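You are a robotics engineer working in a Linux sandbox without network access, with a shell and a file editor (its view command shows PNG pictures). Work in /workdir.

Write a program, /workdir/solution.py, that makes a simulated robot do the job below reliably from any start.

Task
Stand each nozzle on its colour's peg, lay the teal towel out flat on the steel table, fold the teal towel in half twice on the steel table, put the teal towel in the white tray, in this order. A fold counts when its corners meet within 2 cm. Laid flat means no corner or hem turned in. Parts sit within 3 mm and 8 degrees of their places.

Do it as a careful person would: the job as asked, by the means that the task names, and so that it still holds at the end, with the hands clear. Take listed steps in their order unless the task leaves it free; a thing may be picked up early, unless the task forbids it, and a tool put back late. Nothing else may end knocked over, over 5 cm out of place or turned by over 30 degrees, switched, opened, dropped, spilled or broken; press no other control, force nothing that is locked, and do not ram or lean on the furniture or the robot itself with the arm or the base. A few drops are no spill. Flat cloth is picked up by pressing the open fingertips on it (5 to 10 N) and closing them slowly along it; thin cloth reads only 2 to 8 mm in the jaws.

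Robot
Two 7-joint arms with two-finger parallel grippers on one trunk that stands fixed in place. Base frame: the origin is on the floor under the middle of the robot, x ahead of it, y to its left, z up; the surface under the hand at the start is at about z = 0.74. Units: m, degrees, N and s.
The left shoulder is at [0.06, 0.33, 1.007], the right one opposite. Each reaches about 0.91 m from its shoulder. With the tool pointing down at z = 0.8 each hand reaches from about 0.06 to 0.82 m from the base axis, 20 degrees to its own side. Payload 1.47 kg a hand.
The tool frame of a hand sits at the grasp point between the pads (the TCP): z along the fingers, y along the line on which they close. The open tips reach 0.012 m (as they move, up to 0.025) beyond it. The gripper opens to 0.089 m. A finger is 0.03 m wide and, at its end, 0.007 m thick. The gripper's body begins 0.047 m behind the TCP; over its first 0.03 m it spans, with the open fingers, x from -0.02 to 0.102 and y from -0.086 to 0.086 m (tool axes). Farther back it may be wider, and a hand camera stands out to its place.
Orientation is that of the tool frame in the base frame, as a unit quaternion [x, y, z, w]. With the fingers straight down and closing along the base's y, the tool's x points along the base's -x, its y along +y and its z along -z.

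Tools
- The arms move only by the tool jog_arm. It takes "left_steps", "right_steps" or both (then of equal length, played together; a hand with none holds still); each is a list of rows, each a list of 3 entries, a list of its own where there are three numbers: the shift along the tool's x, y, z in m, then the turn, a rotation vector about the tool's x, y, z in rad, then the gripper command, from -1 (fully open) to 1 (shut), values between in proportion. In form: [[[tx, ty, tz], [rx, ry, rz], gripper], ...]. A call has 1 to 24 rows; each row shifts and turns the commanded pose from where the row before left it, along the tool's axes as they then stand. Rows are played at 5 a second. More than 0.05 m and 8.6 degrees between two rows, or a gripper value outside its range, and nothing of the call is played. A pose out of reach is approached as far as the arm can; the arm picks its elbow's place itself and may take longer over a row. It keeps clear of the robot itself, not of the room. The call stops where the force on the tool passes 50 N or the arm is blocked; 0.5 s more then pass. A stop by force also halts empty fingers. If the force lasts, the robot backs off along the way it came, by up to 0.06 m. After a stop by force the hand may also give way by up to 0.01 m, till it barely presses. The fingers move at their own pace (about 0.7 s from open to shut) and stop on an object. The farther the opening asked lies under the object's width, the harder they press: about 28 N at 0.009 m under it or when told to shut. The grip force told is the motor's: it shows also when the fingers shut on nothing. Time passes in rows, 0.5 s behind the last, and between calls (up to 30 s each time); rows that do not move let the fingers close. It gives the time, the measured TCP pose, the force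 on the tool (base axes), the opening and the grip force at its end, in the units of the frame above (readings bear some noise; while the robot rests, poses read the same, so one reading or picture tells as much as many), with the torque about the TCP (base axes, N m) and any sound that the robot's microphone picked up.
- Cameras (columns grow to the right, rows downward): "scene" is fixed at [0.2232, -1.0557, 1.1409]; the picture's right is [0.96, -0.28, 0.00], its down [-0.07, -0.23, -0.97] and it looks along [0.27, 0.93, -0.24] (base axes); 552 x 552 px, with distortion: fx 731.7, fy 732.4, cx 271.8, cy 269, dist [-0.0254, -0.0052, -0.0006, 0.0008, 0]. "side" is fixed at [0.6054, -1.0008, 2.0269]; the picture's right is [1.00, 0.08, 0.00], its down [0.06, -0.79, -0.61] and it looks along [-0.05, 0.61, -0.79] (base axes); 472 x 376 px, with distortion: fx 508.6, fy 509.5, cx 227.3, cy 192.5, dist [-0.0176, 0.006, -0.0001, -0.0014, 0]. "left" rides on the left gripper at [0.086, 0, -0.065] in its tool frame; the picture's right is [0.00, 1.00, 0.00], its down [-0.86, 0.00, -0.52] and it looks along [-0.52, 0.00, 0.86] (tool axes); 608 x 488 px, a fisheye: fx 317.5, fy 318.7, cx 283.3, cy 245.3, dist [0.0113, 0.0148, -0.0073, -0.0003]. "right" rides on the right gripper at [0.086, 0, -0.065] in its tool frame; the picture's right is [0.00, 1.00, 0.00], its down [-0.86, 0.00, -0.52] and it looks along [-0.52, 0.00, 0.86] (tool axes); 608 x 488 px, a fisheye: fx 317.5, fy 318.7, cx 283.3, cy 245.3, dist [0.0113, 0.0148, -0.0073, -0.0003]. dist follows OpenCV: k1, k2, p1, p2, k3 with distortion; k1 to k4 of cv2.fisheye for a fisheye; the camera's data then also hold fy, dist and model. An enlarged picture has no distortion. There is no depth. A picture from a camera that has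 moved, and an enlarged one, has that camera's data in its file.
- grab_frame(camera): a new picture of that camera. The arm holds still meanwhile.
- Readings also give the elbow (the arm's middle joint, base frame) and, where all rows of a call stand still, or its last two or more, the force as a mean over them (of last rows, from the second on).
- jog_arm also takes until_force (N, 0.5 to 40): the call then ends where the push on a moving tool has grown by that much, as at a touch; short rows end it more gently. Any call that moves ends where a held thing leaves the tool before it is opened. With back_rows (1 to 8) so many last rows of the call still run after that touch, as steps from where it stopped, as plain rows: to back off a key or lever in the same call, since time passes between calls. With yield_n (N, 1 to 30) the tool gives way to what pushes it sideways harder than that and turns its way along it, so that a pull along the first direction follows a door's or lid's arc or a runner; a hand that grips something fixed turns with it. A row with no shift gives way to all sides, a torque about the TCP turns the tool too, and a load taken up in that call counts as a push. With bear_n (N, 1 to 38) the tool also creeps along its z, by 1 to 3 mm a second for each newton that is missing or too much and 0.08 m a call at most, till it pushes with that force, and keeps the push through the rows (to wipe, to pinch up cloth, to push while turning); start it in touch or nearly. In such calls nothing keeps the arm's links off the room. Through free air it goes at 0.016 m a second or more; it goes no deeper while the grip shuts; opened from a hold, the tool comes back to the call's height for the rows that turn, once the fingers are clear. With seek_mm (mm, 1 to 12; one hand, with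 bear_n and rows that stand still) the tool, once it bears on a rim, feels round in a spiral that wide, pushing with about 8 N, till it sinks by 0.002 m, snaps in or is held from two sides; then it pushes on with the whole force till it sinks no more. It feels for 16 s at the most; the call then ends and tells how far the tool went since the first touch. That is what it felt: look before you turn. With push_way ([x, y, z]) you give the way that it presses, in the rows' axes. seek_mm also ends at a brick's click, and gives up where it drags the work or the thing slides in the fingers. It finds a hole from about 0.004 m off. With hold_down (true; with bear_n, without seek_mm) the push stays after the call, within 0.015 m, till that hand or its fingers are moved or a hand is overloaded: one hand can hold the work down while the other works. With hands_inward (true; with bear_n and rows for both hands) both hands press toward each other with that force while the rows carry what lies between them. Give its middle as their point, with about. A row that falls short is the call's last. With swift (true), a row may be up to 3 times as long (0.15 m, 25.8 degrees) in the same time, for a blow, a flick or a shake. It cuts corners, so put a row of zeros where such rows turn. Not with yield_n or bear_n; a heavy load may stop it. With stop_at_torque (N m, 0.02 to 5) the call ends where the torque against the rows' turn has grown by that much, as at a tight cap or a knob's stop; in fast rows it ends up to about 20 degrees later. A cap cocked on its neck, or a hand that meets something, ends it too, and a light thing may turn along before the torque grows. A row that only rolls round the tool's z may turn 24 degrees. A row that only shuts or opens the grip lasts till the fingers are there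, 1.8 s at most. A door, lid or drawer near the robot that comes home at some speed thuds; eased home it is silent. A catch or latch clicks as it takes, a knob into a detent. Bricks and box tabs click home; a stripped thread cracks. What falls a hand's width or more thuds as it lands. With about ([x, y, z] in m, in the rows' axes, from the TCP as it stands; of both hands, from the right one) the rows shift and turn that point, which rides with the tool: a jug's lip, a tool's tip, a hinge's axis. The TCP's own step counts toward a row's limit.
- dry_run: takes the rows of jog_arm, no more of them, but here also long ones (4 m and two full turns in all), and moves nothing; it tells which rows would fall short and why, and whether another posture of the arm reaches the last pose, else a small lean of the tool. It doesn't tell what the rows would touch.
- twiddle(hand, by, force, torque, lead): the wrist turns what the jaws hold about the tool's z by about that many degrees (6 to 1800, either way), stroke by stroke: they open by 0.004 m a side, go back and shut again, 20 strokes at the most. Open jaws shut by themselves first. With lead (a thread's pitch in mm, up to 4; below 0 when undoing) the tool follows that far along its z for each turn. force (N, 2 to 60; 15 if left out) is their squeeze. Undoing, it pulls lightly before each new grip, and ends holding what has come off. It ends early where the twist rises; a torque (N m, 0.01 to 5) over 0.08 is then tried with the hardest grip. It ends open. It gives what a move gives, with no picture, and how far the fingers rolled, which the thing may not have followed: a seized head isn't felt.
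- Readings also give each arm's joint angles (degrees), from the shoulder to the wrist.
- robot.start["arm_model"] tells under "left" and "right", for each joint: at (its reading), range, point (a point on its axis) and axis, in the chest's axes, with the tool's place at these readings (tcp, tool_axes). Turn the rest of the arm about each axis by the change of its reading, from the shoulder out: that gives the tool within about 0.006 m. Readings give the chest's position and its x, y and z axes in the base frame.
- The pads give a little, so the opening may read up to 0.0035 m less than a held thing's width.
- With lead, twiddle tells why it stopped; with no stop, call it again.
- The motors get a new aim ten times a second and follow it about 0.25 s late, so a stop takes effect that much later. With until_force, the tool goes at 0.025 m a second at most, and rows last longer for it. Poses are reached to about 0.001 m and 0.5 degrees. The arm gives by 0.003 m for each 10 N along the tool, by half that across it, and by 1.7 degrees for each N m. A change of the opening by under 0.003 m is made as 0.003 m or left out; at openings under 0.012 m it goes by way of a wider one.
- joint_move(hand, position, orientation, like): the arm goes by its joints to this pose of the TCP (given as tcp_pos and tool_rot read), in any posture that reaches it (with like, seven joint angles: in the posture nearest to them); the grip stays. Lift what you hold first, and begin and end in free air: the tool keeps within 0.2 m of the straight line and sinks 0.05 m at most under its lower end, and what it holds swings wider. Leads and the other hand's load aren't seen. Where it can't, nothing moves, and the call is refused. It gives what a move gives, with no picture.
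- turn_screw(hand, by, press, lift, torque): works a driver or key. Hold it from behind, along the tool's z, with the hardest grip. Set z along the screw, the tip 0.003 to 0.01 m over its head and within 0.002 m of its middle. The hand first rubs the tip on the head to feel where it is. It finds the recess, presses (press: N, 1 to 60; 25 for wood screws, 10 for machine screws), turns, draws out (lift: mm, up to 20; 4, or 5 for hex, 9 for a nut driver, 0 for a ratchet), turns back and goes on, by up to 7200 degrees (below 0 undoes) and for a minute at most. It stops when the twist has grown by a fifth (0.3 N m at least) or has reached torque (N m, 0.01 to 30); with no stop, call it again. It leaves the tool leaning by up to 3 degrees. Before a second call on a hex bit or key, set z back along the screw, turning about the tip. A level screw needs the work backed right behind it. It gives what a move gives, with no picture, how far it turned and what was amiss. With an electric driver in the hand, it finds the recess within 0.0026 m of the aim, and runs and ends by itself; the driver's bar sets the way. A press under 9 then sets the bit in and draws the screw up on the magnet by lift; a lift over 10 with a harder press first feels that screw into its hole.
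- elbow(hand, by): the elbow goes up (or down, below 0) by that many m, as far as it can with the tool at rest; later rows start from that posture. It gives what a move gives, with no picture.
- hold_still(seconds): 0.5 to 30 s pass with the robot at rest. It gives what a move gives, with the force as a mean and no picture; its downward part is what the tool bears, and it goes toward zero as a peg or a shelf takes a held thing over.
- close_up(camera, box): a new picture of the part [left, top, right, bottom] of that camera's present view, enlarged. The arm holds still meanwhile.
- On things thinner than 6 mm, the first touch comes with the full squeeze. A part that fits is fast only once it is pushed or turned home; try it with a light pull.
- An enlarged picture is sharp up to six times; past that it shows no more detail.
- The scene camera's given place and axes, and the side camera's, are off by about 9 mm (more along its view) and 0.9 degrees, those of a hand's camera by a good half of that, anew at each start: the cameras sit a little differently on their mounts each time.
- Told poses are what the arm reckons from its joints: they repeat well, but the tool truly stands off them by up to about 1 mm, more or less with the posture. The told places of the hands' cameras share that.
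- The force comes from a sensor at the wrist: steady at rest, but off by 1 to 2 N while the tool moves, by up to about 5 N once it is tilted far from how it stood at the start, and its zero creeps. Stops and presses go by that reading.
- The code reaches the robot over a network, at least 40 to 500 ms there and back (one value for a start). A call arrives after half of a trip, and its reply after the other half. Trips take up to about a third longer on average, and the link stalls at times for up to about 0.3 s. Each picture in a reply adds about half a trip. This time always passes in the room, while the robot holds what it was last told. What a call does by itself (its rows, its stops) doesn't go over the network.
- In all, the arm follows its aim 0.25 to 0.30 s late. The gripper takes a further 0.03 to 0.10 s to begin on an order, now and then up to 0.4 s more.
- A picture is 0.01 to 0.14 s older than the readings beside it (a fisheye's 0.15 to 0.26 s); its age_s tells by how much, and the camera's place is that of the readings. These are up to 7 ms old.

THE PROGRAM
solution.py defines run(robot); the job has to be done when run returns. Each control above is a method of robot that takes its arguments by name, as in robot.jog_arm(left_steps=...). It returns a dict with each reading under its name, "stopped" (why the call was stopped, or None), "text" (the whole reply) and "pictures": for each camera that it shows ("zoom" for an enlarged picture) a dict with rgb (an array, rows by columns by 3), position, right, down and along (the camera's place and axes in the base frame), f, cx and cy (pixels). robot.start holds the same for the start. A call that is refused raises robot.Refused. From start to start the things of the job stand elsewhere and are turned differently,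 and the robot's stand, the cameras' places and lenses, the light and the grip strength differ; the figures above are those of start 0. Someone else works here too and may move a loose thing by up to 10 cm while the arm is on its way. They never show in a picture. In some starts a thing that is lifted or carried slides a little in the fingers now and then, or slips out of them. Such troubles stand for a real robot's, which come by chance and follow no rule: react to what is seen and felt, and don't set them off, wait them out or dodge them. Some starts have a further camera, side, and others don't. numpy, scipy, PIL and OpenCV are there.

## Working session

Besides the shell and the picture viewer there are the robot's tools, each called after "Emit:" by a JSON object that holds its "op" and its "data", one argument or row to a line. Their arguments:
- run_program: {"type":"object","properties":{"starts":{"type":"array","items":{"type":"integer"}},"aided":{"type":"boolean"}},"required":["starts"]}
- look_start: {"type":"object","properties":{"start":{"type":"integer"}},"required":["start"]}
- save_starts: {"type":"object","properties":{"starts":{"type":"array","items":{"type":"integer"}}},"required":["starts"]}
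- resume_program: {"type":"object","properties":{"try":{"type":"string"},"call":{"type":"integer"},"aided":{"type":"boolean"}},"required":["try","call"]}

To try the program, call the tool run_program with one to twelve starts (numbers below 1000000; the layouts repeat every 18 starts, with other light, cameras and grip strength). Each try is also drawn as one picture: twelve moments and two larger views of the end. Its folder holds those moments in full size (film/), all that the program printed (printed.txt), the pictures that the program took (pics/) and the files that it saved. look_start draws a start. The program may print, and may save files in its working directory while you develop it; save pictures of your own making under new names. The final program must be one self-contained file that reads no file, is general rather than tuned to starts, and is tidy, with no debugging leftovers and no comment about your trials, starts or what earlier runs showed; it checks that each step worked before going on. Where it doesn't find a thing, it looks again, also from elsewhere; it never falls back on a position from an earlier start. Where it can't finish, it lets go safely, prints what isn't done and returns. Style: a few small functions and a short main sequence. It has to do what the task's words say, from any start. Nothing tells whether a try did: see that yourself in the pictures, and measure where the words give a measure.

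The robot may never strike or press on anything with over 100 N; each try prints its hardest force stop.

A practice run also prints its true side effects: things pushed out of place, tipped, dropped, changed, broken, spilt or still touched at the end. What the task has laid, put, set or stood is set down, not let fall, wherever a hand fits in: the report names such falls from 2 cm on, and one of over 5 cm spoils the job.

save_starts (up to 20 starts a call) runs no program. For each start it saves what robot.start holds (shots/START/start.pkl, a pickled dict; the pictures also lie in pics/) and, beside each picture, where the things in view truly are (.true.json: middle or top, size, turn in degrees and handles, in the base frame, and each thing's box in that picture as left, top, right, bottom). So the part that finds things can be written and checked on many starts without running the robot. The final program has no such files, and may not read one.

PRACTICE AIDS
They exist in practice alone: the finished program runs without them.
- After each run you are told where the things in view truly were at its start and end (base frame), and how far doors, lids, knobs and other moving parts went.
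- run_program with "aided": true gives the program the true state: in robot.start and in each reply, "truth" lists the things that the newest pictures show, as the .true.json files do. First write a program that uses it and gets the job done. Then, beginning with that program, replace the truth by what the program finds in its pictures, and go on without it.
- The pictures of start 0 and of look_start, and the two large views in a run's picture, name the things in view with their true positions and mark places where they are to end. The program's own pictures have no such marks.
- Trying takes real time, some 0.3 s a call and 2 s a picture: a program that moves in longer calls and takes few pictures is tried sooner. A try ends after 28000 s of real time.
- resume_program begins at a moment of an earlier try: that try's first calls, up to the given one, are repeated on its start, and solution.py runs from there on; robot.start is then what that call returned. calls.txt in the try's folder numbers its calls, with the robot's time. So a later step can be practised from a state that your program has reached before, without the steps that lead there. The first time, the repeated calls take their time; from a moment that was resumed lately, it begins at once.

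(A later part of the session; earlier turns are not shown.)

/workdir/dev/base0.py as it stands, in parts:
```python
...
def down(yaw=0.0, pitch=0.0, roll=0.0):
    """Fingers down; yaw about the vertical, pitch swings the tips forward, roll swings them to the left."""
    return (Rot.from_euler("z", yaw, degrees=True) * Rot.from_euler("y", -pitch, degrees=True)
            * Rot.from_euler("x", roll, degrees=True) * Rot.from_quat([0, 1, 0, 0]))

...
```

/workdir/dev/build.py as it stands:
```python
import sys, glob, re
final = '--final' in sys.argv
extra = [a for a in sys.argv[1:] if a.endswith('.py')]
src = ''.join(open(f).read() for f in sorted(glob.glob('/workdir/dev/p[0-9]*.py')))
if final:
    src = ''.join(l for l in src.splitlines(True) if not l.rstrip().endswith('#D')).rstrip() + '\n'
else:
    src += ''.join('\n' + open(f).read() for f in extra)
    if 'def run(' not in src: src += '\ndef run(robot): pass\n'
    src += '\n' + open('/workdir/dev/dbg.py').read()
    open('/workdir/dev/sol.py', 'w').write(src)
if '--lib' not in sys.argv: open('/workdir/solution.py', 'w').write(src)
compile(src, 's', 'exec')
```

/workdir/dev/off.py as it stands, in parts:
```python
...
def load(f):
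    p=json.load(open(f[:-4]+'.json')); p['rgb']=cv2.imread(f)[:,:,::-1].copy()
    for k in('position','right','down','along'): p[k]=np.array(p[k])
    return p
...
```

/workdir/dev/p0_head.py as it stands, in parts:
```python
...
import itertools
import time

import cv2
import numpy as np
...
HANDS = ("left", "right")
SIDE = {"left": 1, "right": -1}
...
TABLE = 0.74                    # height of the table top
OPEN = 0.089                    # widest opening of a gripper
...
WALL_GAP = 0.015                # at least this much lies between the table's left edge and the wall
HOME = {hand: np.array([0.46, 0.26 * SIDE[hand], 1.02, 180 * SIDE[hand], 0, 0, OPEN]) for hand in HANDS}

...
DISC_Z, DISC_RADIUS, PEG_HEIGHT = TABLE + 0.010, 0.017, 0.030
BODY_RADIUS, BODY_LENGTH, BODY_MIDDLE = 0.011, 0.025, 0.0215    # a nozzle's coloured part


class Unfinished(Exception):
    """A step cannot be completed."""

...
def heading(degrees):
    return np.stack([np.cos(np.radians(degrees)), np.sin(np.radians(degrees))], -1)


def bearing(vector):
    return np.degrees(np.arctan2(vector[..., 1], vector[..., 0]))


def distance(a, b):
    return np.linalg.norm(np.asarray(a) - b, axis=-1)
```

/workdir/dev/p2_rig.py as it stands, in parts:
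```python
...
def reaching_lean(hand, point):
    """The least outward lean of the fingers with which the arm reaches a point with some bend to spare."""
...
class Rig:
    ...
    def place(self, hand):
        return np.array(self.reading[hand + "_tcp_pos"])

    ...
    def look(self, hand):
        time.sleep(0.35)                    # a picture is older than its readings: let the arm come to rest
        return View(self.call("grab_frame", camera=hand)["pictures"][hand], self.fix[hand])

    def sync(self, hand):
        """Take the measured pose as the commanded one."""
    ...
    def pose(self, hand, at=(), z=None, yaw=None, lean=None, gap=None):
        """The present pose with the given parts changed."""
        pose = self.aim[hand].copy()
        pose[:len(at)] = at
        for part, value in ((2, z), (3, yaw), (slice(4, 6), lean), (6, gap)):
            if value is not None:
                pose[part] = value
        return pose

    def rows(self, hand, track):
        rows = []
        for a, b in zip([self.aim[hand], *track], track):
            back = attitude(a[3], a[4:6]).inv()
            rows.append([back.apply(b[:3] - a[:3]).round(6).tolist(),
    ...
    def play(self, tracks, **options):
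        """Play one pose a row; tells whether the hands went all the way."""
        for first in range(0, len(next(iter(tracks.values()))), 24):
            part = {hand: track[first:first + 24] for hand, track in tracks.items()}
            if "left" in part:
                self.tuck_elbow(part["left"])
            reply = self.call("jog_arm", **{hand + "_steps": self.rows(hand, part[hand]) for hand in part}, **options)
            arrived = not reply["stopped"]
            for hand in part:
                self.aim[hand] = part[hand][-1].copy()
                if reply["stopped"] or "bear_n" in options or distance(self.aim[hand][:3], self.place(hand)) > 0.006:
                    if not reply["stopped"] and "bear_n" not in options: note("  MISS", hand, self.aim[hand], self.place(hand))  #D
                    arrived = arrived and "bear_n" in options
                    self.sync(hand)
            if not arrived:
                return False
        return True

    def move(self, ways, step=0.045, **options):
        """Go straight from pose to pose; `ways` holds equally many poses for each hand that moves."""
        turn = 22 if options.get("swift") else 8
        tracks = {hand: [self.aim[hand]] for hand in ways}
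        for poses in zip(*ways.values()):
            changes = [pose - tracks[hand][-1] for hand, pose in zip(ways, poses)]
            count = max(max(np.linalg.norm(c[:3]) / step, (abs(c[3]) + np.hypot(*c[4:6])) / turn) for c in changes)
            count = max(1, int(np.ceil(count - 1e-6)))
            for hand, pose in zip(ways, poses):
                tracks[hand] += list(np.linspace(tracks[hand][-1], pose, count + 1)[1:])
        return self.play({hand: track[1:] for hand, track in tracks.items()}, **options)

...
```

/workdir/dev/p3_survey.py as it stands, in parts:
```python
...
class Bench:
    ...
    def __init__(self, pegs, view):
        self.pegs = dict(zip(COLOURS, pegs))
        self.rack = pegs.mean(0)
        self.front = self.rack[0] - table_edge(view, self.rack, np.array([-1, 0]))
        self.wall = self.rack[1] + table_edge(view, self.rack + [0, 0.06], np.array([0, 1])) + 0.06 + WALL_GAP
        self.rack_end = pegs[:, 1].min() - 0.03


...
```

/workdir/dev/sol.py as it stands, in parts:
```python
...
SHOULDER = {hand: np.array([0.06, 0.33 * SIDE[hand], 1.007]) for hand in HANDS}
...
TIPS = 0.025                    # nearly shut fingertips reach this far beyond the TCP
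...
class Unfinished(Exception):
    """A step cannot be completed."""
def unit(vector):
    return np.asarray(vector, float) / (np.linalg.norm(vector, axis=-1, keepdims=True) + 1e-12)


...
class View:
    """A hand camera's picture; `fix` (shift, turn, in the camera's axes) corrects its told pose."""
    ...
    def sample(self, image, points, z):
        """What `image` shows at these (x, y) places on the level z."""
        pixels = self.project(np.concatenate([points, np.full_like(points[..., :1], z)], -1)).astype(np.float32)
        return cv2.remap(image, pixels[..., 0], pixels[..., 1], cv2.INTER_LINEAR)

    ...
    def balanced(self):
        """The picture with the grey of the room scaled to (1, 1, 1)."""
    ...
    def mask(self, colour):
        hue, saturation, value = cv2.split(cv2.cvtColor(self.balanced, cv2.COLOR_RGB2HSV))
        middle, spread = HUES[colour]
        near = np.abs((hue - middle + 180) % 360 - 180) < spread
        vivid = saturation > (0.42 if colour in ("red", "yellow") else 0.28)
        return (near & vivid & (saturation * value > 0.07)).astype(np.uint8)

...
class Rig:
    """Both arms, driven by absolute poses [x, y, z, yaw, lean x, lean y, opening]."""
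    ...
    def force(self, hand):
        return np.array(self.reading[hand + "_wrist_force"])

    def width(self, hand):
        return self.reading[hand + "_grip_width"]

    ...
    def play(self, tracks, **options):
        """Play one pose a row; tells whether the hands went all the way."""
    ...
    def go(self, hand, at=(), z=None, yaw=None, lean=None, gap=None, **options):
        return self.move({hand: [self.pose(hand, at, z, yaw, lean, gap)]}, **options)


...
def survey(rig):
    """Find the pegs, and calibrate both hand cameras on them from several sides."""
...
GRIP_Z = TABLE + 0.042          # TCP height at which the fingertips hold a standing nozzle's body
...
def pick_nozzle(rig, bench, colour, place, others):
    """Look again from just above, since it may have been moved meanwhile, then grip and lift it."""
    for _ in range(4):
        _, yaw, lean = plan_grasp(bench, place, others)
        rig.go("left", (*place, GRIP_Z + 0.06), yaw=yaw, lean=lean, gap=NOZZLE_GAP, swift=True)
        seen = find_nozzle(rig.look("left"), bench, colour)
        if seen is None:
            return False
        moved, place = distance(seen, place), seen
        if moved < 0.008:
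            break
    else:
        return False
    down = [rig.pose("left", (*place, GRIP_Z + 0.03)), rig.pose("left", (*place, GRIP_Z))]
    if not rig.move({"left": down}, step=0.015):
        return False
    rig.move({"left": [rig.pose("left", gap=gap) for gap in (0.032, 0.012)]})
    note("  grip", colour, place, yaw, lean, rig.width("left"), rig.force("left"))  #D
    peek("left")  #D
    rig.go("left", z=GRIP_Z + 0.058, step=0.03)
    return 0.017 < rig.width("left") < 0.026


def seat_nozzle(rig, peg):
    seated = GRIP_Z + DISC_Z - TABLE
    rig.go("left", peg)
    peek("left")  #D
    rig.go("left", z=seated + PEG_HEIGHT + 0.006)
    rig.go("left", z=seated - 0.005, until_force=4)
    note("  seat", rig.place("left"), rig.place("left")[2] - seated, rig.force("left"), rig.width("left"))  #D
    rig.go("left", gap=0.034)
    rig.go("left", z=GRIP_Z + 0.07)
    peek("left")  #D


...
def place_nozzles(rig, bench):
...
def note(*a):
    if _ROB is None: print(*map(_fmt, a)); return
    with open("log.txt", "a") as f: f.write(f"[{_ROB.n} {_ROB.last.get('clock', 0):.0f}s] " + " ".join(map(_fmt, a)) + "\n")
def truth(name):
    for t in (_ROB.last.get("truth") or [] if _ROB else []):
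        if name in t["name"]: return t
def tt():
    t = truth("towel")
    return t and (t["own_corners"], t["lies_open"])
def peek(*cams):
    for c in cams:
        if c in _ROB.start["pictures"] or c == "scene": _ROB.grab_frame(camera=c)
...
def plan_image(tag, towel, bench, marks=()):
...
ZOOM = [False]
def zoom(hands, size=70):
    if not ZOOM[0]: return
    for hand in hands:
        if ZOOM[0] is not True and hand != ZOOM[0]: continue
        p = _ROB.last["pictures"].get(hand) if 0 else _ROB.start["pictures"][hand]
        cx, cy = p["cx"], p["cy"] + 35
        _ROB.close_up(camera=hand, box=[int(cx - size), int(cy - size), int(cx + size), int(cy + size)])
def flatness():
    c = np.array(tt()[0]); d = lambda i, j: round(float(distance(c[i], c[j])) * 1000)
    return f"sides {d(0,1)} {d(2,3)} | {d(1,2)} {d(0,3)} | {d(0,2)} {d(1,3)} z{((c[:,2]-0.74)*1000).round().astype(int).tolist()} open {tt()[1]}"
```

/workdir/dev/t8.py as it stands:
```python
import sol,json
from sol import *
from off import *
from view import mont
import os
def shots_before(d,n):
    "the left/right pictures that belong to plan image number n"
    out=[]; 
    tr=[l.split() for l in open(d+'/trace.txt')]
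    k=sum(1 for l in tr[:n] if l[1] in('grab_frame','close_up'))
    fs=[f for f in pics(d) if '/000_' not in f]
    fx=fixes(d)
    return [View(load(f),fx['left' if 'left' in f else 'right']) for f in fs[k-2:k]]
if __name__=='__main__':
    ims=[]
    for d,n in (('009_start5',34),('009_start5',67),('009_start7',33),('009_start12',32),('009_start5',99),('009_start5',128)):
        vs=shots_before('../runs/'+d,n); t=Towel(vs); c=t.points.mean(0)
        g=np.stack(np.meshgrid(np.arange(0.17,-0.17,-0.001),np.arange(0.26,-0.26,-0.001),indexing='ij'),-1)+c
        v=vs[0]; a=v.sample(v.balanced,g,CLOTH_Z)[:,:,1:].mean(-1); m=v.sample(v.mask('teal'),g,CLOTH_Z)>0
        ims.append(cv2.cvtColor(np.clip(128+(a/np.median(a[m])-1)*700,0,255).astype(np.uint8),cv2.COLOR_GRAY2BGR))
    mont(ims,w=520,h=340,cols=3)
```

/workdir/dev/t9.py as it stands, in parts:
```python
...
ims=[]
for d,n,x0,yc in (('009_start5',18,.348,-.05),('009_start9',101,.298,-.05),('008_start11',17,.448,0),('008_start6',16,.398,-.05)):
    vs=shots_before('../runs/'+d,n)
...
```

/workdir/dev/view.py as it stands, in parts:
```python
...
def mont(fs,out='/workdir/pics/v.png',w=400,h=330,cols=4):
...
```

View /workdir/pics/v.png

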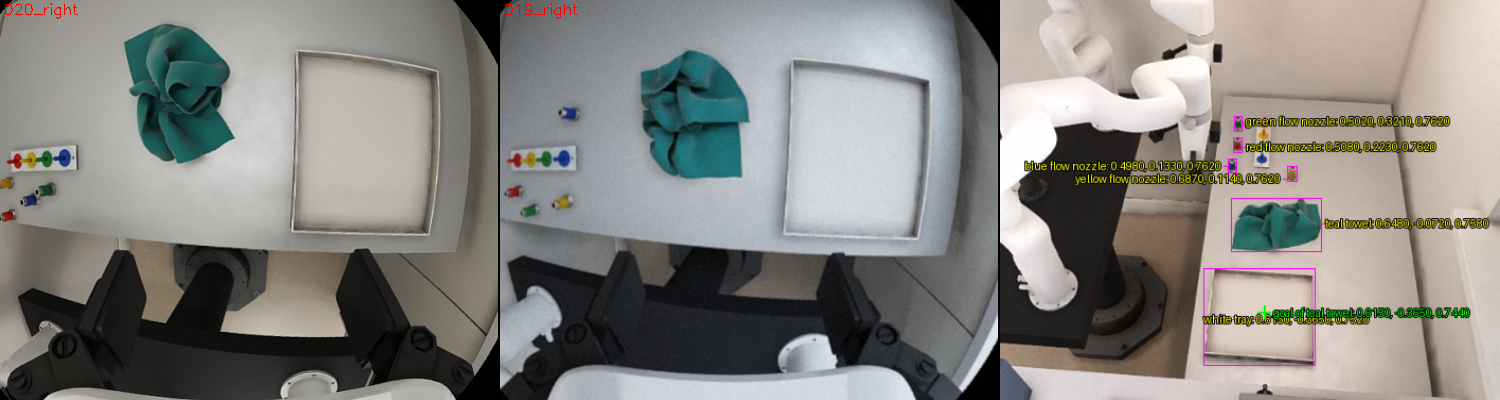

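```bash
cd /workdir/dev; rm p5_towel.py; python - <<'E'
s=open('p0_head.py').read()
s=s.replace('''HOME = {''','''OTHER = {"left": "right", "right": "left"}
HOME = {''')
s=s.replace('''# a nozzle's coloured part
''','''# a nozzle's coloured part
LENGTH, WIDTH = 0.385, 0.27     # the towel
TRAY = np.array([0.266, 0.236])  # the middle line of the tray's rim
RIM_Z = TABLE + 0.024
''')
s=s.replace("import time\n","import time\nfrom collections import namedtuple\n")
s=s.replace('''def distance(a, b):''','''def wrapped(degrees, period=360):
    return (degrees + period / 2) % period - period / 2


def distance(a, b):''')
open('p0_head.py','w').write(s)
s=open('p2_rig.py').read()
s=s.replace('''        return pose

    def rows''','''        return pose

    def reaching(self, hand, point, yaw=None, gap=None):
        return self.pose(hand, point, yaw=yaw, lean=reaching_lean(hand, point), gap=gap)

    def rows''')
a=s.index('            arrived = not reply["stopped"]'); b=s.index('    def move(')
s=s[:a]+'''            for hand in part:
                self.aim[hand] = part[hand][-1].copy()
                astray = distance(self.aim[hand][:3], self.place(hand)) > (0.003 if "out of reach" in reply["text"] else 0.015)
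                if astray and not reply["stopped"]: note("  MISS", hand, self.aim[hand], self.place(hand))  #D
                if reply["stopped"] or "bear_n" in options or astray:
                    self.sync(hand)
                    arrived = False
            if reply["stopped"]:
                break
        return arrived

'''+s[b:]
s=s.replace('''all the way."""
        for first''','''all the way."""
        arrived = True
        for first''')
open('p2_rig.py','w').write(s)
s=open('p3_survey.py').read()
s=s.replace('''        self.rack_end = pegs[:, 1].min() - 0.03
''','''        self.middle = pegs[:, 1].min() - 0.043 - LENGTH / 2     # of the place where the towel is to be spread
''')
open('p3_survey.py','w').write(s)
E
cat > p5_see.py <<'E'
# ---------------------------------------------------------------- seeing the towel and the tray

CELL = 0.002
GRID = np.stack(np.meshgrid(np.arange(0.2, 1.1, CELL), np.arange(-0.7, 0.7, CELL), indexing="ij"), -1)
CLOTH_Z = TABLE + 0.002
Tip = namedtuple("Tip", "place inward flaw")


def look_down(rig, bench):
    """Both cameras' views of the middle of the table."""
    rig.move({hand: [rig.pose(hand, (bench.front + 0.10, bench.middle + 0.15 * SIDE[hand], 1.05), yaw=180 * SIDE[hand],
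                              lean=(20, -8 * SIDE[hand]), gap=OPEN)] for hand in HANDS}, swift=True)
    return [rig.look(hand) for hand in HANDS]


def cloth_in(view, points):
    return view.sample(view.mask("teal").astype(np.float32), points, CLOTH_Z) > 0.5


class Towel:
    """The towel's outline on the table top, as far as all views agree on it."""

    def __init__(self, views):
        self.views = views
        seen = np.all([cloth_in(view, GRID) for view in views], 0).astype(np.uint8)
        outlines = cv2.findContours(seen, cv2.RETR_EXTERNAL, cv2.CHAIN_APPROX_NONE)[0]
        outline = max(outlines, key=cv2.contourArea, default=np.zeros((1, 1, 2), np.int32))
        self.mask = cv2.drawContours(np.zeros_like(seen), [outline], 0, 1, cv2.FILLED)
        self.outline = GRID[outline[:, 0, 1], outline[:, 0, 0]]
        self.area = self.mask.sum() * CELL ** 2
        centre, size, turn = cv2.minAreaRect((self.outline * 1000).astype(np.float32))
        self.centre, self.size = np.array(centre) / 1000, np.sort(size)[::-1] / 1000
        self.along = heading((turn + 90 * (size[0] < size[1])) % 180)       # the long side, pointing left
        self.across = np.array([self.along[1], -self.along[0]])             # the short side, pointing away

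    def covers(self, points):
        cells = np.clip(np.round((points - GRID[0, 0]) / CELL).astype(int), 0, np.array(self.mask.shape) - 1)
        return self.mask[cells[..., 0], cells[..., 1]] > 0

    def tips(self):
        """The outline's points; the flaw (degrees) is small for a square corner between straight hems."""
        ring = ndimage.gaussian_filter1d(self.outline, 0.8, axis=0, mode="wrap")
        run = np.cumsum(distance(ring, np.roll(ring, 1, 0)))
        marks = np.arange(0, run[-1], CELL)
        ring = np.stack([np.interp(marks, run, part, period=run[-1]) for part in ring.T], 1) if len(marks) else ring
        ahead, behind = (np.array([bearing(np.roll(ring, way * count, 0) - ring) for count in (6, 12, 20)]) for way in (-1, 1))
        angles = (behind - ahead) % 360
        sharpness = angles[:2].mean(0)
        tips = []
        for i in np.flatnonzero((sharpness == ndimage.minimum_filter1d(sharpness, 21, mode="wrap")) & (angles[1] < 135)):
            bends = sum(abs(wrapped(leg[0, i] - leg[2, i])) for leg in (ahead, behind))
            flaw = np.abs(angles[:, i] - [104, 97, 94]).mean() + 0.5 * bends
            tips.append(Tip(ring[i], heading(ahead[1, i] + angles[1, i] / 2), flaw))
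        return tips

    def corner(self, left, far):
        """The outline's farthest point toward a corner of the box around it; `left` and `far` are 1 or -1."""
        return self.outline[(self.outline @ (left * self.along + far * self.across)).argmax()]

    def bluntness(self):
        """By how much each corner falls short of the box around the outline."""
        return [distance(self.corner(left, far), self.centre + self.size / 2 * (left, far) @ [self.along, self.across])
                for left in (1, -1) for far in (1, -1)]


class Tray:
    """The tray, found by the thin bright line of its rim."""

    def __init__(self, view):
        level = np.log(view.sample(view.balanced.mean(-1), GRID, RIM_Z) + 0.05)
        lines = np.minimum(cv2.morphologyEx(level, cv2.MORPH_TOPHAT, np.ones((5, 5), np.uint8)), 0.15)
        lines = cv2.GaussianBlur(lines - cv2.blur(lines, (9, 9)), (0, 0), 0.8)
        self.score, self.centre, self.turn = max((self.match(lines, turn) for turn in np.arange(-90, 90, 1.5)),
                                                 key=lambda match: match[0])

    @staticmethod
    def axes(turn):
        return heading(np.array([turn, turn + 90]))

    def match(self, lines, turn):
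        corners = np.array([[1, 1], [1, -1], [-1, -1], [-1, 1]]) * TRAY / 2 @ self.axes(turn)
        cells = np.round((corners[:, ::-1] / CELL + 92) * 16).astype(np.int32)
        stencil = cv2.polylines(np.zeros((185, 185), np.uint8), [cells], True, 255, 1, cv2.LINE_AA, 4).astype(np.float32)
        scores = cv2.filter2D(lines, -1, stencil / stencil.sum(), borderType=cv2.BORDER_CONSTANT)
        return scores.max(), GRID[np.unravel_index(scores.argmax(), scores.shape)], turn

    def outside(self, points):
        """How far points lie outside the rim; below 0 inside it."""
        return (np.abs((points - self.centre) @ self.axes(self.turn).T) - TRAY / 2).max(-1)


E
python build.py --lib; cat > t10.py <<'E'
from t8 import *
import time
for s in range(18):
    f=glob.glob(f'../shots/{s}/pics/*right.png')[0]; v=View(load(f),np.zeros(6))
    tr=[t for g in glob.glob(f'../shots/{s}/pics/*.true.json') for t in (lambda j: j if isinstance(j,list) else j.get('things',j))(json.load(open(g))) if 'tray' in t['name']][0]
    t0=time.time(); t=Tray(v); print(s,f"{t.score:.3f}",((t.centre-(tr.get('centre') or tr['top'])[:2])*1000).round(),t.turn,end=' | ')
print(time.time()-t0)
ims=[]
for d,n in (('009_start5',18),('009_start5',34),('009_start5',67),('009_start5',83),('009_start5',99),('009_start5',128),('009_start9',101),('009_start12',16),('009_start12',49),('009_start14',16),('009_start14',37),('009_start7',49)):
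    vs=shots_before('../runs/'+d,n); t=Towel(vs); c=t.centre; tr=Tray(vs[1]); print(f"{tr.score:.3f}",tr.centre.round(3),tr.turn,t.size.round(3),np.round(t.bluntness(),3))
    g=np.stack(np.meshgrid(np.arange(0.17,-0.17,-0.002),np.arange(0.26,-0.26,-0.002),indexing='ij'),-1)+c
    im=np.clip(vs[0].sample(vs[0].balanced,g,CLOTH_Z)*200,0,255).astype(np.uint8)[:,:,::-1].copy()
    px=lambda p: tuple(int(round(a)) for a in ((g[0,0]-p)/0.002)[::-1])
    for k in t.tips():
        cv2.line(im,px(k.place),px(k.place+0.02*k.inward),(0,255,255)); cv2.putText(im,f"{k.flaw:.0f}",px(k.place),0,0.4,(0,0,255),1)
    ims.append(im)
mont(ims,w=325,h=212,cols=4)
E
python t10.py
```

```text
0 0.024 [-3.  7.] 0.0 | 1 0.025 [-5. -7.] 0.0 | 2 0.029 [-17.  31.] -90.0 | 3 0.025 [-17. -17.] -90.0 | 4 0.038 [-3.  5.] 0.0 | 5 0.054 [-3. -3.] 0.0 | 6 0.041 [1. 3.] 0.0 | 7 0.039 [ 3. -1.] 0.0 | 8 0.026 [-17.   9.] -90.0 | 9 0.020 [ 5. -1.] -1.5 | 10 0.037 [ 1. -5.] 0.0 | 11 0.026 [-11.   3.] -90.0 | 12 0.030 [-7. 27.] -90.0 | 13 0.016 [-101.  503.] 72.0 | 14 0.043 [-5. -1.] 0.0 | 15 0.022 [-5.  7.] 0.0 | 16 0.018 [-5.  1.] 0.0 | 17 0.023 [-1. -5.] 0.0 | 1.0925908088684082
0.063 [ 0.516 -0.366] 0.0 [0.243 0.157] [0.074 0.019 0.013 0.044]
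0.062 [ 0.516 -0.368] 0.0 [0.444 0.25 ] [0.013 0.144 0.022 0.135]
0.065 [ 0.516 -0.37 ] 0.0 [0.43  0.239] [0.018 0.162 0.008 0.157]
0.065 [ 0.516 -0.37 ] 0.0 [0.349 0.269] [0.009 0.03  0.007 0.016]
0.066 [ 0.516 -0.37 ] 0.0 [0.345 0.278] [0.017 0.015 0.01  0.015]
0.062 [ 0.53  -0.382] 1.5 [0.394 0.278] [0.013 0.015 0.006 0.003]
0.022 [ 0.46  -0.334] -13.5 [0.219 0.197] [0.044 0.018 0.037 0.039]
0.061 [ 0.564 -0.364] 0.0 [0.299 0.165] [0.063 0.052 0.013 0.051]
0.059 [ 0.564 -0.368] 0.0 [0.296 0.175] [0.069 0.046 0.041 0.083]
0.048 [ 0.464 -0.364] 0.0 [0.236 0.137] [0.033 0.027 0.009 0.025]
0.049 [ 0.466 -0.364] 0.0 [0.18  0.157] [0.024 0.05  0.024 0.034]
0.059 [ 0.516 -0.32 ] -1.5 [0.375 0.192] [0.026 0.016 0.016 0.14 ]
```

View /workdir/pics/v.png

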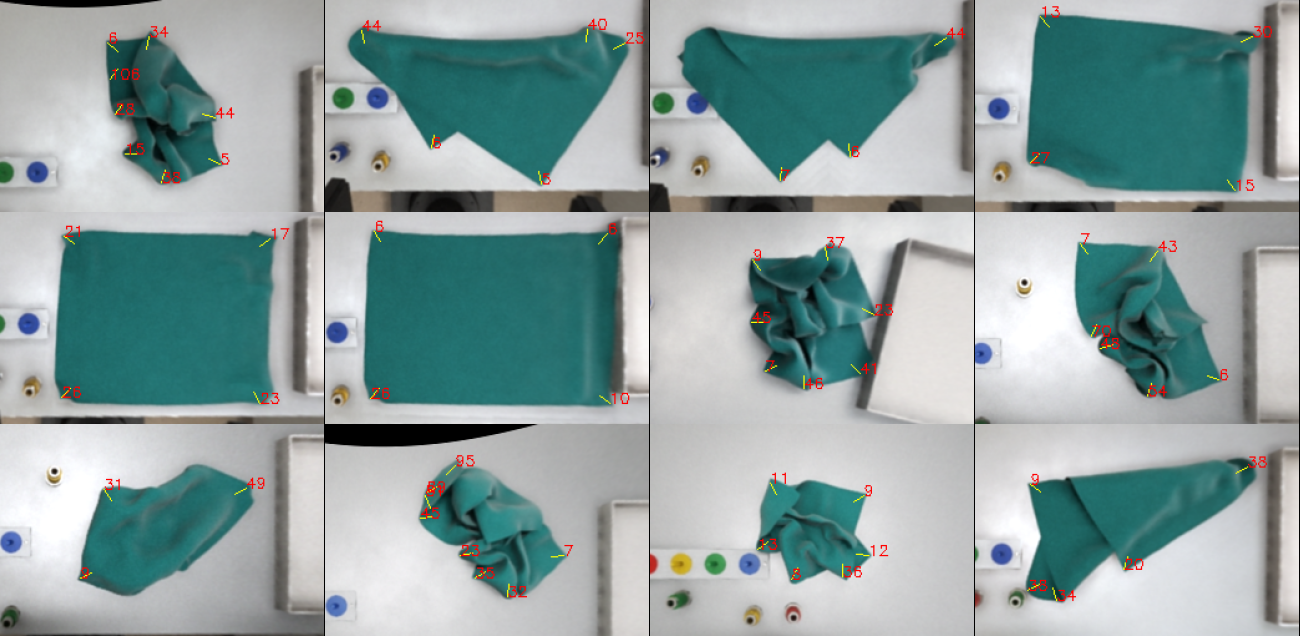

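```bash
cd /workdir/dev; sed -i 's/np.arange(-90, 90, 1.5)/np.arange(-45, 46, 1.5)/' p5_see.py
cat > p6_cloth.py <<'E'
# ---------------------------------------------------------------- handling cloth

TOUCH_Z = TABLE + TIPS          # TCP height at which the fingertips meet the table
Grip = namedtuple("Grip", "place closing camera gap")    # bearings of the jaws' line and, roughly, of the camera


def grip_pose(rig, hand, grip, z):
    """The pose for a grip, leaning only about the jaws' line so that both fingertips stay level."""
    need = reaching_lean(hand, (*grip.place, TOUCH_Z))
    closing = grip.closing
    if need.any():
        closing = bearing(need) + 90 + np.clip(wrapped(closing - bearing(need) - 90, 180), -55, 55)
    yaws = SIDE[hand] * ((SIDE[hand] * (closing + 90) - 25) % 180 + np.array([25, 205]))
    yaw = max((yaw for yaw in yaws if abs(yaw) < 305), key=lambda yaw: -heading(yaw) @ heading(grip.camera))
    lean = heading(yaw) * (need @ need) / (need @ heading(yaw)) if need.any() else need
    return rig.pose(hand, grip.place + 0.025 * np.radians(1) * lean * [0, 0], z, yaw, lean, grip.gap)


def holds(rig, hand):
    return rig.aim[hand][6] == 0 and rig.width(hand) > 0.0007


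def still_there(rig, hand, towel, place):
    patch = place + np.stack(np.meshgrid(*[np.arange(-0.03, 0.031, CELL)] * 2), -1)
    changed = np.mean(cloth_in(rig.look(hand), patch) != towel.covers(patch))
    note("  changed", hand, changed)  #D
    return changed < 0.25


def pinch(rig, towel, grips):
    """Press the open fingertips on the cloth, close them along it and lift a little; tells whether all hold."""
    above = {hand: grip_pose(rig, hand, grip, TOUCH_Z + 0.09) for hand, grip in grips.items()}
    rig.move({hand: [pose] for hand, pose in above.items()}, swift=True)
    if not all(distance(rig.place(hand), above[hand][:3]) < 0.006 and still_there(rig, hand, towel, grip.place)
               for hand, grip in grips.items()):
        return False
    rig.move({hand: [rig.pose(hand, z=TOUCH_Z + 0.03)] for hand in grips})
    for hand in grips:
        rig.go(hand, z=TOUCH_Z - 0.005, until_force=4)
    rig.move({hand: [rig.pose(hand, z=rig.aim[hand][2] - 0.0045)] for hand in grips})
    note("  press", [(rig.aim[hand].round(3), rig.force(hand)[2]) for hand in grips])  #D
    rig.move({hand: [rig.pose(hand, gap=share * grip.gap) for share in (0.7, 0.4, 0)] for hand, grip in grips.items()})
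    zoom(grips)  #D
    rig.move({hand: [rig.pose(hand, z=rig.aim[hand][2] + 0.02)] for hand in grips}, step=0.01)
    note("  lifted", [rig.width(hand) for hand in grips])  #D
    if all(holds(rig, hand) for hand in grips):
        return True
    rig.move({hand: [rig.pose(hand, z=rig.aim[hand][2] - 0.012)] for hand in grips})
    let_go(rig, grips)
    return False


def let_go(rig, hands, gap=0.035):
    rig.move({hand: [rig.pose(hand, gap=gap)] for hand in hands})
    zoom(hands)  #D
    rig.move({hand: [rig.pose(hand, z=max(rig.aim[hand][2] + 0.03, TOUCH_Z + 0.09))] for hand in hands})


def park(rig, bench, hand):
    rig.move({hand: [rig.pose(hand, (0.38, bench.middle + 0.37 * SIDE[hand], 1.08), yaw=180 * SIDE[hand], lean=(0, 0))]},
             swift=True)


def span_of(rig):
    return distance(rig.place("left"), rig.place("right"))


def carry(rig, bench, span, stations, **options):
    """Move both hands abreast, `span` apart, through (distance from the front edge, height) stations."""
    ways = {hand: [rig.reaching(hand, (bench.front + x, bench.middle + SIDE[hand] * span / 2, TOUCH_Z + height),
                                yaw=SIDE[hand] * np.clip(SIDE[hand] * rig.aim[hand][3], 135, 290))
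                   for x, height in stations] for hand in HANDS}
    rig.move(ways, **options)
    return all(holds(rig, hand) for hand in HANDS)


def set_down(rig, bench):
    """Bring whatever cloth is still held down onto the middle of the table, and let go of it."""
    hands = [hand for hand in HANDS if holds(rig, hand)]
    if len(hands) == 2:
        carry(rig, bench, min(span_of(rig), 0.3), [(0.2, 0.01)])
    elif hands:
        trail(rig, bench, hands[0])
        rig.move({hands[0]: [rig.reaching(hands[0], (bench.front + 0.24, bench.middle + 0.16 * SIDE[hands[0]], TOUCH_Z + 0.01))]})
    let_go(rig, HANDS)


def trail(rig, bench, hand):
    """Hang the towel from one pinch and draw it across the table, so that its farthest corner trails behind."""
    side = SIDE[hand]
    rig.move({OTHER[hand]: [rig.pose(OTHER[hand], z=max(rig.aim[OTHER[hand]][2], 0.9), gap=OPEN)]})
    park(rig, bench, OTHER[hand])
    rig.move({hand: [rig.pose(hand, z=max(rig.aim[hand][2], TOUCH_Z + 0.15)),
                     rig.reaching(hand, (bench.front + 0.16, bench.middle - 0.10 * side, TOUCH_Z + 0.43), yaw=200 * side),
                     rig.reaching(hand, (bench.front + 0.19, bench.middle + 0.21 * side, TOUCH_Z + 0.25), yaw=200 * side)]})


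E
sed -i 's/grip.place + 0.025 \* np.radians(1) \* lean \* \[0, 0\]/grip.place/' p6_cloth.py
cat > p7_spread.py <<'E'
# ---------------------------------------------------------------- spreading the towel

def can_pinch(bench, tray, hand, place):
    return (place[0] > bench.front + 0.01 and np.linalg.norm(reaching_lean(hand, (*place, TOUCH_Z))) < 22
            and abs(tray.outside(place)) > 0.02 and distance(list(bench.pegs.values()), place).min() > 0.05)


def firm_grip(hand, tip):
    return Grip(tip.place + 0.015 * tip.inward, bearing(tip.inward), 50 * SIDE[hand], 0.04)


def take_first_tip(rig, bench, tray, towel, misses):
    """Pinch what looks most like a corner, or else the cloth's middle; gives the hand that holds it."""
    depth = ndimage.distance_transform_edt(towel.mask * (GRID[..., 0] > bench.front))
    middle = Tip(GRID[np.unravel_index(depth.argmax(), depth.shape)], heading(90), 60)
    options = [(tip.flaw + 30 * distance(tip.place, SHOULDER[hand][:2]) + 25 * sum(distance(m, tip.place) < 0.03 for m in misses),
                hand, tip) for tip in [*towel.tips(), middle] for hand in HANDS if can_pinch(bench, tray, hand, tip.place)]
    if not options:
        raise Unfinished("no part of the towel is within reach")
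    _, hand, tip = min(options, key=lambda option: option[0])
    note("first", hand, tip)  #D
    park(rig, bench, OTHER[hand])
    if pinch(rig, towel, {hand: firm_grip(hand, tip)}):
        return hand
    misses.append(tip.place)
    return None


def take_next_tip(rig, bench, tray, hand, toward):
    """While the other hand holds on, pinch the corner on the table that lies farthest toward a direction."""
    for _ in range(3):
        rig.go(hand, (bench.front + 0.04, bench.middle + 0.06 * SIDE[hand], 1.02), yaw=180 * SIDE[hand], lean=(18, 0),
               gap=OPEN, swift=True)
        towel = Towel([rig.look(hand)])
        tips = [tip for tip in towel.tips() if can_pinch(bench, tray, hand, tip.place) and tip.flaw < 45
                and distance(tip.place, rig.place(OTHER[hand])[:2]) > 0.19 and abs(tip.place[1] - bench.middle) < 0.2
                and tip.place[0] < bench.front + 0.25]
        if not tips:
            plan_image("none", towel, bench)  #D
            return False
        tip = max(tips, key=lambda tip: tip.place @ toward - 0.002 * tip.flaw)
        plan_image("next", towel, bench, [tip.place])  #D
        note("next", hand, tip, true_index(tip.place))  #D
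        if pinch(rig, towel, {hand: firm_grip(hand, tip)}):
            return True
    return False


def stretch(rig, bench):
    """Lift the towel by both pinches and draw it taut; gives their distance, or None if one let it slip."""
    span = max(span_of(rig) - 0.04, 0.19)
    low = min(HANDS, key=lambda hand: rig.aim[hand][2])
    rig.go(low, z=TOUCH_Z + 0.08)
    if carry(rig, bench, span, [(0.12, 0.39)]) and carry(rig, bench, 0.48, [(0.12, 0.39)], until_force=2):
        note("taut", span_of(rig), rig.force("left"), rig.force("right"), rig.width("left"), rig.width("right"))  #D
        return span_of(rig)
    note("LOST in stretch", span_of(rig), rig.width("left"), rig.width("right"))  #D
    return None


def open_out(rig, bench, tray, anchor):
    """Work from corner to corner (trailing one, then its neighbours) until the hands hold a long side."""
    trailing = True
    for _ in range(6):
        if not holds(rig, anchor):
            break
        hand, side = OTHER[anchor], SIDE[anchor]
        if trailing:
            trail(rig, bench, anchor)
        if not take_next_tip(rig, bench, tray, hand, np.array([0, -side] if trailing else [-0.3, side])):
            if trailing:
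                break
            trailing = True
            continue
        span = stretch(rig, bench)
        if span:
            hang = np.interp(span, [WIDTH, LENGTH - 0.03, LENGTH + 0.06], [LENGTH, WIDTH + 0.01, 0.24])
            laid = min(hang - 0.05, 0.2)
            carry(rig, bench, span - 0.025, [(0.04, hang + 0.02), (0.06 + laid, hang - laid)], step=0.035)
        if not (holds(rig, hand) and holds(rig, anchor)):
            anchor, trailing = hand if holds(rig, hand) else anchor, True
            continue
        if not trailing and abs(span - LENGTH + 0.015) < 0.03:
            let_go(rig, HANDS)
            return
        let_go(rig, [anchor])
        anchor, trailing = hand, False
        rig.move({anchor: [rig.reaching(anchor, (bench.front + 0.25, bench.middle - 0.26 * side, max(rig.aim[anchor][2], 0.87)),
                                        yaw=-220 * side)]})
    set_down(rig, bench)


def free_long_side(bench, tray, towel):
    """Two clean corners with a whole long hem between them, as {hand: tip}; None if there are none."""
    options = []
    for left, right in itertools.permutations(towel.tips(), 2):
        hem = left.place - right.place
        inward = unit(left.inward + right.inward)
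        line = np.linspace(left.place, right.place, 20)[2:-2]
        if (abs(np.linalg.norm(hem) - LENGTH + 0.01) < 0.025 and abs(bearing(hem) - 90) < 40
                and max(left.flaw, right.flaw) < 30 and abs(inward @ unit(hem)) < 0.4
                and towel.covers(line + 0.025 * inward).all() and not towel.covers(line - 0.02 * inward).any()
                and can_pinch(bench, tray, "left", left.place) and can_pinch(bench, tray, "right", right.place)):
            options.append((left.flaw + right.flaw - 4 * inward[0], {"left": left, "right": right}))
    return min(options, key=lambda option: option[0])[1] if options else None


def lay_by_hem(rig, bench, towel, tips):
    """Lift the towel by two neighbouring corners and lay it down again, the same side up, the far hem trailing."""
    gap, inset = VARIANT["lay"]  #D
    ZOOM[0] = "left"  #D
    grips = {hand: Grip(tip.place + inset * tip.inward, bearing(tip.inward), 45 * SIDE[hand], gap) for hand, tip in tips.items()}
    if not pinch(rig, towel, grips):
        ZOOM[0] = False  #D
        return
    span = LENGTH - 2 * 0.7 * (inset + 0.005)
    near, far = 0.02, 0.02 + WIDTH
    if tips["left"].inward[0] + tips["right"].inward[0] > 0:
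        stations = [(far + 0.02, WIDTH + 0.03), (near + 0.04, 0.03), (near + 0.01, 0.005)]
    else:
        stations = [(near + 0.01, WIDTH + 0.03), (far - 0.04, 0.03), (far - 0.01, 0.005)]
    if carry(rig, bench, span, [(0.15, 0.2), stations[0]]) and carry(rig, bench, span, stations[1:], step=0.03):
        zoom(HANDS)  #D
        let_go(rig, HANDS)
    else:
        set_down(rig, bench)
    ZOOM[0] = False  #D


def lies_flat(towel):
    return (np.abs(towel.size - [LENGTH, WIDTH]).max() < 0.014 and max(towel.bluntness()) < 0.012
            and towel.area > 0.95 * towel.size.prod())


def spread(rig, bench):
    misses = []
    for _ in range(10):
        views = look_down(rig, bench)
        towel, tray = Towel(views), Tray(views[1])
        report("spread", towel, bench)  #D
        if towel.area < 0.005:
            raise Unfinished("the towel was not found on the table")
        if lies_flat(towel):
            return towel
        if tips := free_long_side(bench, tray, towel):
            lay_by_hem(rig, bench, towel, tips)
        elif anchor := take_first_tip(rig, bench, tray, towel, misses):
            open_out(rig, bench, tray, anchor)
    raise Unfinished("the towel could not be laid flat")


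E
cat > p8_fold.py <<'E'
# ---------------------------------------------------------------- folding

def turn_over(rig, ends):
    """Carry the pinched hem over in a low arc to {hand: (place, turn of the hand, outward)} and put it down."""
    ways = {hand: [] for hand in ends}
    for hand, (place, turn, _) in ends.items():
        start = rig.aim[hand]
        for cos, sin in heading(np.linspace(0, 180, 16)[2:]):
            share = (1 - cos) / 2
            z = TOUCH_Z + 0.007 + 0.36 * distance(start[:2], place) * sin
            ways[hand].append(rig.reaching(hand, (*(start[:2] + share * (place - start[:2])), z), yaw=start[3] + share * turn))
    rig.move(ways)
    if not all(holds(rig, hand) for hand in ends):
        return False
    zoom(ends)  #D
    if VARIANT["release"] == "wipe":  #D
        rig.move({hand: [rig.pose(hand, gap=0.012)] for hand in ends})
        rig.move({hand: [rig.pose(hand, place + 0.03 * outward, z=TOUCH_Z + 0.005)] for hand, (place, _, outward) in ends.items()}, step=0.01)
        let_go(rig, ends, 0.012)
    else:  #D
        let_go(rig, ends)  #D
    return True


def fold_lengthwise(rig, bench, towel):
    """Lay the far corners on the near ones."""
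    gap, inset, land = VARIANT["fold"]  #D
    for _ in range(3):
        grips, ends = {}, {}
        for hand, side in SIDE.items():
            from_far, from_near = (-unit(side * towel.along + far * towel.across) for far in (1, -1))
            grips[hand] = Grip(towel.corner(side, 1) + inset * from_far, bearing(from_far), -45 * side, gap)
            ends[hand] = (towel.corner(side, -1) + land * from_near, -90 * side, -from_near)
        ZOOM[0] = "left"  #D
        if pinch(rig, towel, grips):
            return turn_over(rig, ends)
        ZOOM[0] = False  #D
        towel = Towel(look_down(rig, bench))
        report("refold1", towel, bench)  #D
        if not lies_flat(towel):
            break
    return False


def fold_across(rig, bench, towel):
    """Lay the strip's right end on its left end."""
    gap, inset, land = VARIANT["fold"]  #D
    park(rig, bench, "left")
    right, left = (towel.centre + way * towel.size[0] / 2 * towel.along for way in (-1, 1))
    ZOOM[0] = "right"  #D
    return (pinch(rig, towel, {"right": Grip(right + inset * towel.along, bearing(towel.along), 0, gap)})
            and turn_over(rig, {"right": (left - land * towel.along, 0, towel.along)}))


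# ---------------------------------------------------------------- the tray

def look_at_tray(rig, bench):
    rig.go("right", (bench.front + 0.11, bench.middle - 0.27, 1.04), yaw=-180, lean=(20, 0), swift=True)
    tray = Tray(rig.look("right"))
    note("tray", tray.score, tray.centre, tray.turn, truth("tray"))  #D
    return tray


def slide_tray(rig, tray, shift, turn):
    """Take the tray by the middle of its left rim and slide it; tells whether the rim was gripped."""
    start, end = (centre + TRAY[1] / 2 * heading(angle + 90)
                  for centre, angle in ((tray.centre, tray.turn), (tray.centre + shift, tray.turn + turn)))
    z = TOUCH_Z + 0.01
    grip = Grip(start, tray.turn + 90, 0, 0.026)
    rig.move({"right": [grip_pose(rig, "right", grip, z + 0.07)]}, swift=True)
    rig.go("right", z=z + 0.022)
    gripped = rig.go("right", z=z, until_force=5)
    if gripped:
        rig.go("right", gap=0)
        gripped = rig.width("right") > 0.001
    note("  rim", gripped, rig.width("right"), rig.force("right"))  #D
    if gripped:
        rig.go("right", end, yaw=rig.aim["right"][3] + turn, step=0.015)
    let_go(rig, ["right"], 0.026)
    return gripped


def make_room(rig, bench):
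    """Slide the tray aside if it stands where the towel is to lie; gives the (shift, turn) that undoes it."""
    undo = np.zeros(3)
    for _ in range(4):
        tray = look_at_tray(rig, bench)
        shift = np.array([0, bench.middle - LENGTH / 2 - 0.032 - TRAY[1] / 2 - tray.centre[1]])
        if shift[1] > 0.2 * abs(np.radians(tray.turn)) - 0.008:
            break
        if slide_tray(rig, tray, np.minimum(shift, 0), -tray.turn):
            undo -= [*np.minimum(shift, 0), -tray.turn]
    return undo


def put_in_tray(rig, bench, towel):
    """Take the packet by its fold, and lay it in the tray."""
    fold = towel.centre - towel.size[0] / 2 * towel.along
    if not pinch(rig, towel, {"right": Grip(fold + 0.006 * towel.along, bearing(towel.along), 0, 0.04)}):
        return False
    ZOOM[0] = False  #D
    hang = towel.size[0]
    rig.move({"right": [rig.reaching("right", (*towel.centre, TOUCH_Z + hang + 0.04))]}, step=0.025)
    peek("scene")  #D
    rig.move({"right": [rig.reaching("right", (bench.front + 0.16, bench.middle - 0.26, TOUCH_Z + hang + 0.06), yaw=-180)]}, step=0.03)
    tray = Tray(rig.look("right"))
    note("tray", tray.score, tray.centre, tray.turn, truth("tray"))  #D
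    way = heading(tray.turn)
    stations = [(hang / 2 + 0.005, hang + 0.04), (hang / 2, hang), (0.04 - hang / 2, 0.035), (0.012 - hang / 2, 0.012)]
    rig.move({"right": [rig.reaching("right", (*(tray.centre + x * way), TOUCH_Z + height), yaw=tray.turn - 270)
                        for x, height in stations]}, step=0.02)
    peek("scene")  #D
    let_go(rig, ["right"], 0.025)
    return True


E
cat >> dbg.py <<'E'
VARIANT = {"lay": (0.04, 0.004), "fold": (0.04, 0.003, 0.012), "release": "wipe"}
def true_index(place):
    t = tt()
    if not t: return None
    d = distance(np.array(t[0])[:, :2], place); return int(d.argmin()), round(float(d.min()), 3)
def report(tag, towel, bench):
    note(tag.upper(), flatness() if tt() else "", "| size", towel.size.round(3), "fill", round(towel.area / max(towel.size.prod(), 1e-6), 3), "blunt", (np.array(towel.bluntness()) * 1000).round().astype(int).tolist(), "flaws", [int(t.flaw) for t in towel.tips()])
    plan_image(tag, towel, bench)
E
cat > e9.py <<'E'
def run(robot):
    seed = int(abs(robot.start["left_tcp_pos"][0]) * 1e4)
    VARIANT["lay"] = [(0.04, 0.004), (0.03, 0.006)][seed % 2]
    VARIANT["fold"] = [(0.04, 0.003, 0.012), (0.03, 0.005, 0.012)][seed // 2 % 2]
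    VARIANT["release"] = ["wipe", "open"][seed // 4 % 2]
    note("VARIANT", VARIANT)
    rig = Rig(robot)
    bench = survey(rig)
    place_nozzles(rig, bench)
    park(rig, bench, "left")
    undo = make_room(rig, bench)
    try:
        towel = spread(rig, bench)
    except Unfinished as e:
        print(e); return
    if not fold_lengthwise(rig, bench, towel): return
    ZOOM[0] = False
    towel = Towel(look_down(rig, bench)); report("fold1", towel, bench)
    if not fold_across(rig, bench, towel): return
    ZOOM[0] = False
    towel = Towel(look_down(rig, bench)); report("fold2", towel, bench)
    park(rig, bench, "left")
    slide_tray(rig, look_at_tray(rig, bench), undo[:2], undo[2])
    put_in_tray(rig, bench, towel)
    towel = Towel(look_down(rig, bench)); report("end", towel, bench)
E
python - <<'E'
s=open('p4_nozzles.py').read()
s=s.replace('''    rig.go("left", z=seated - 0.005, until_force=4)
''','''    rig.go("left", z=seated - 0.005, until_force=5)
    if rig.place("left")[2] > seated + 0.004:
        note("  caught", rig.place("left")[2] - seated)  #D
        rig.play({"left": [rig.pose("left")]}, bear_n=8, seek_mm=7)
''').replace('''    peek("left")  #D
    rig.go("left", z=seated +''','''    rig.go("left", z=seated +''').replace('''    rig.go("left", z=GRIP_Z + 0.07)
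    peek("left")  #D''','''    rig.go("left", z=GRIP_Z + 0.07)''').replace('''    peek("left")  #D
    rig.go("left", z=GRIP_Z + 0.058''','''    rig.go("left", z=GRIP_Z + 0.058''')
open('p4_nozzles.py','w').write(s)
E
python build.py e9.py; python -m pyflakes sol.py 2>&1 | head
```

```text
python3.13: No module named pyflakes
```

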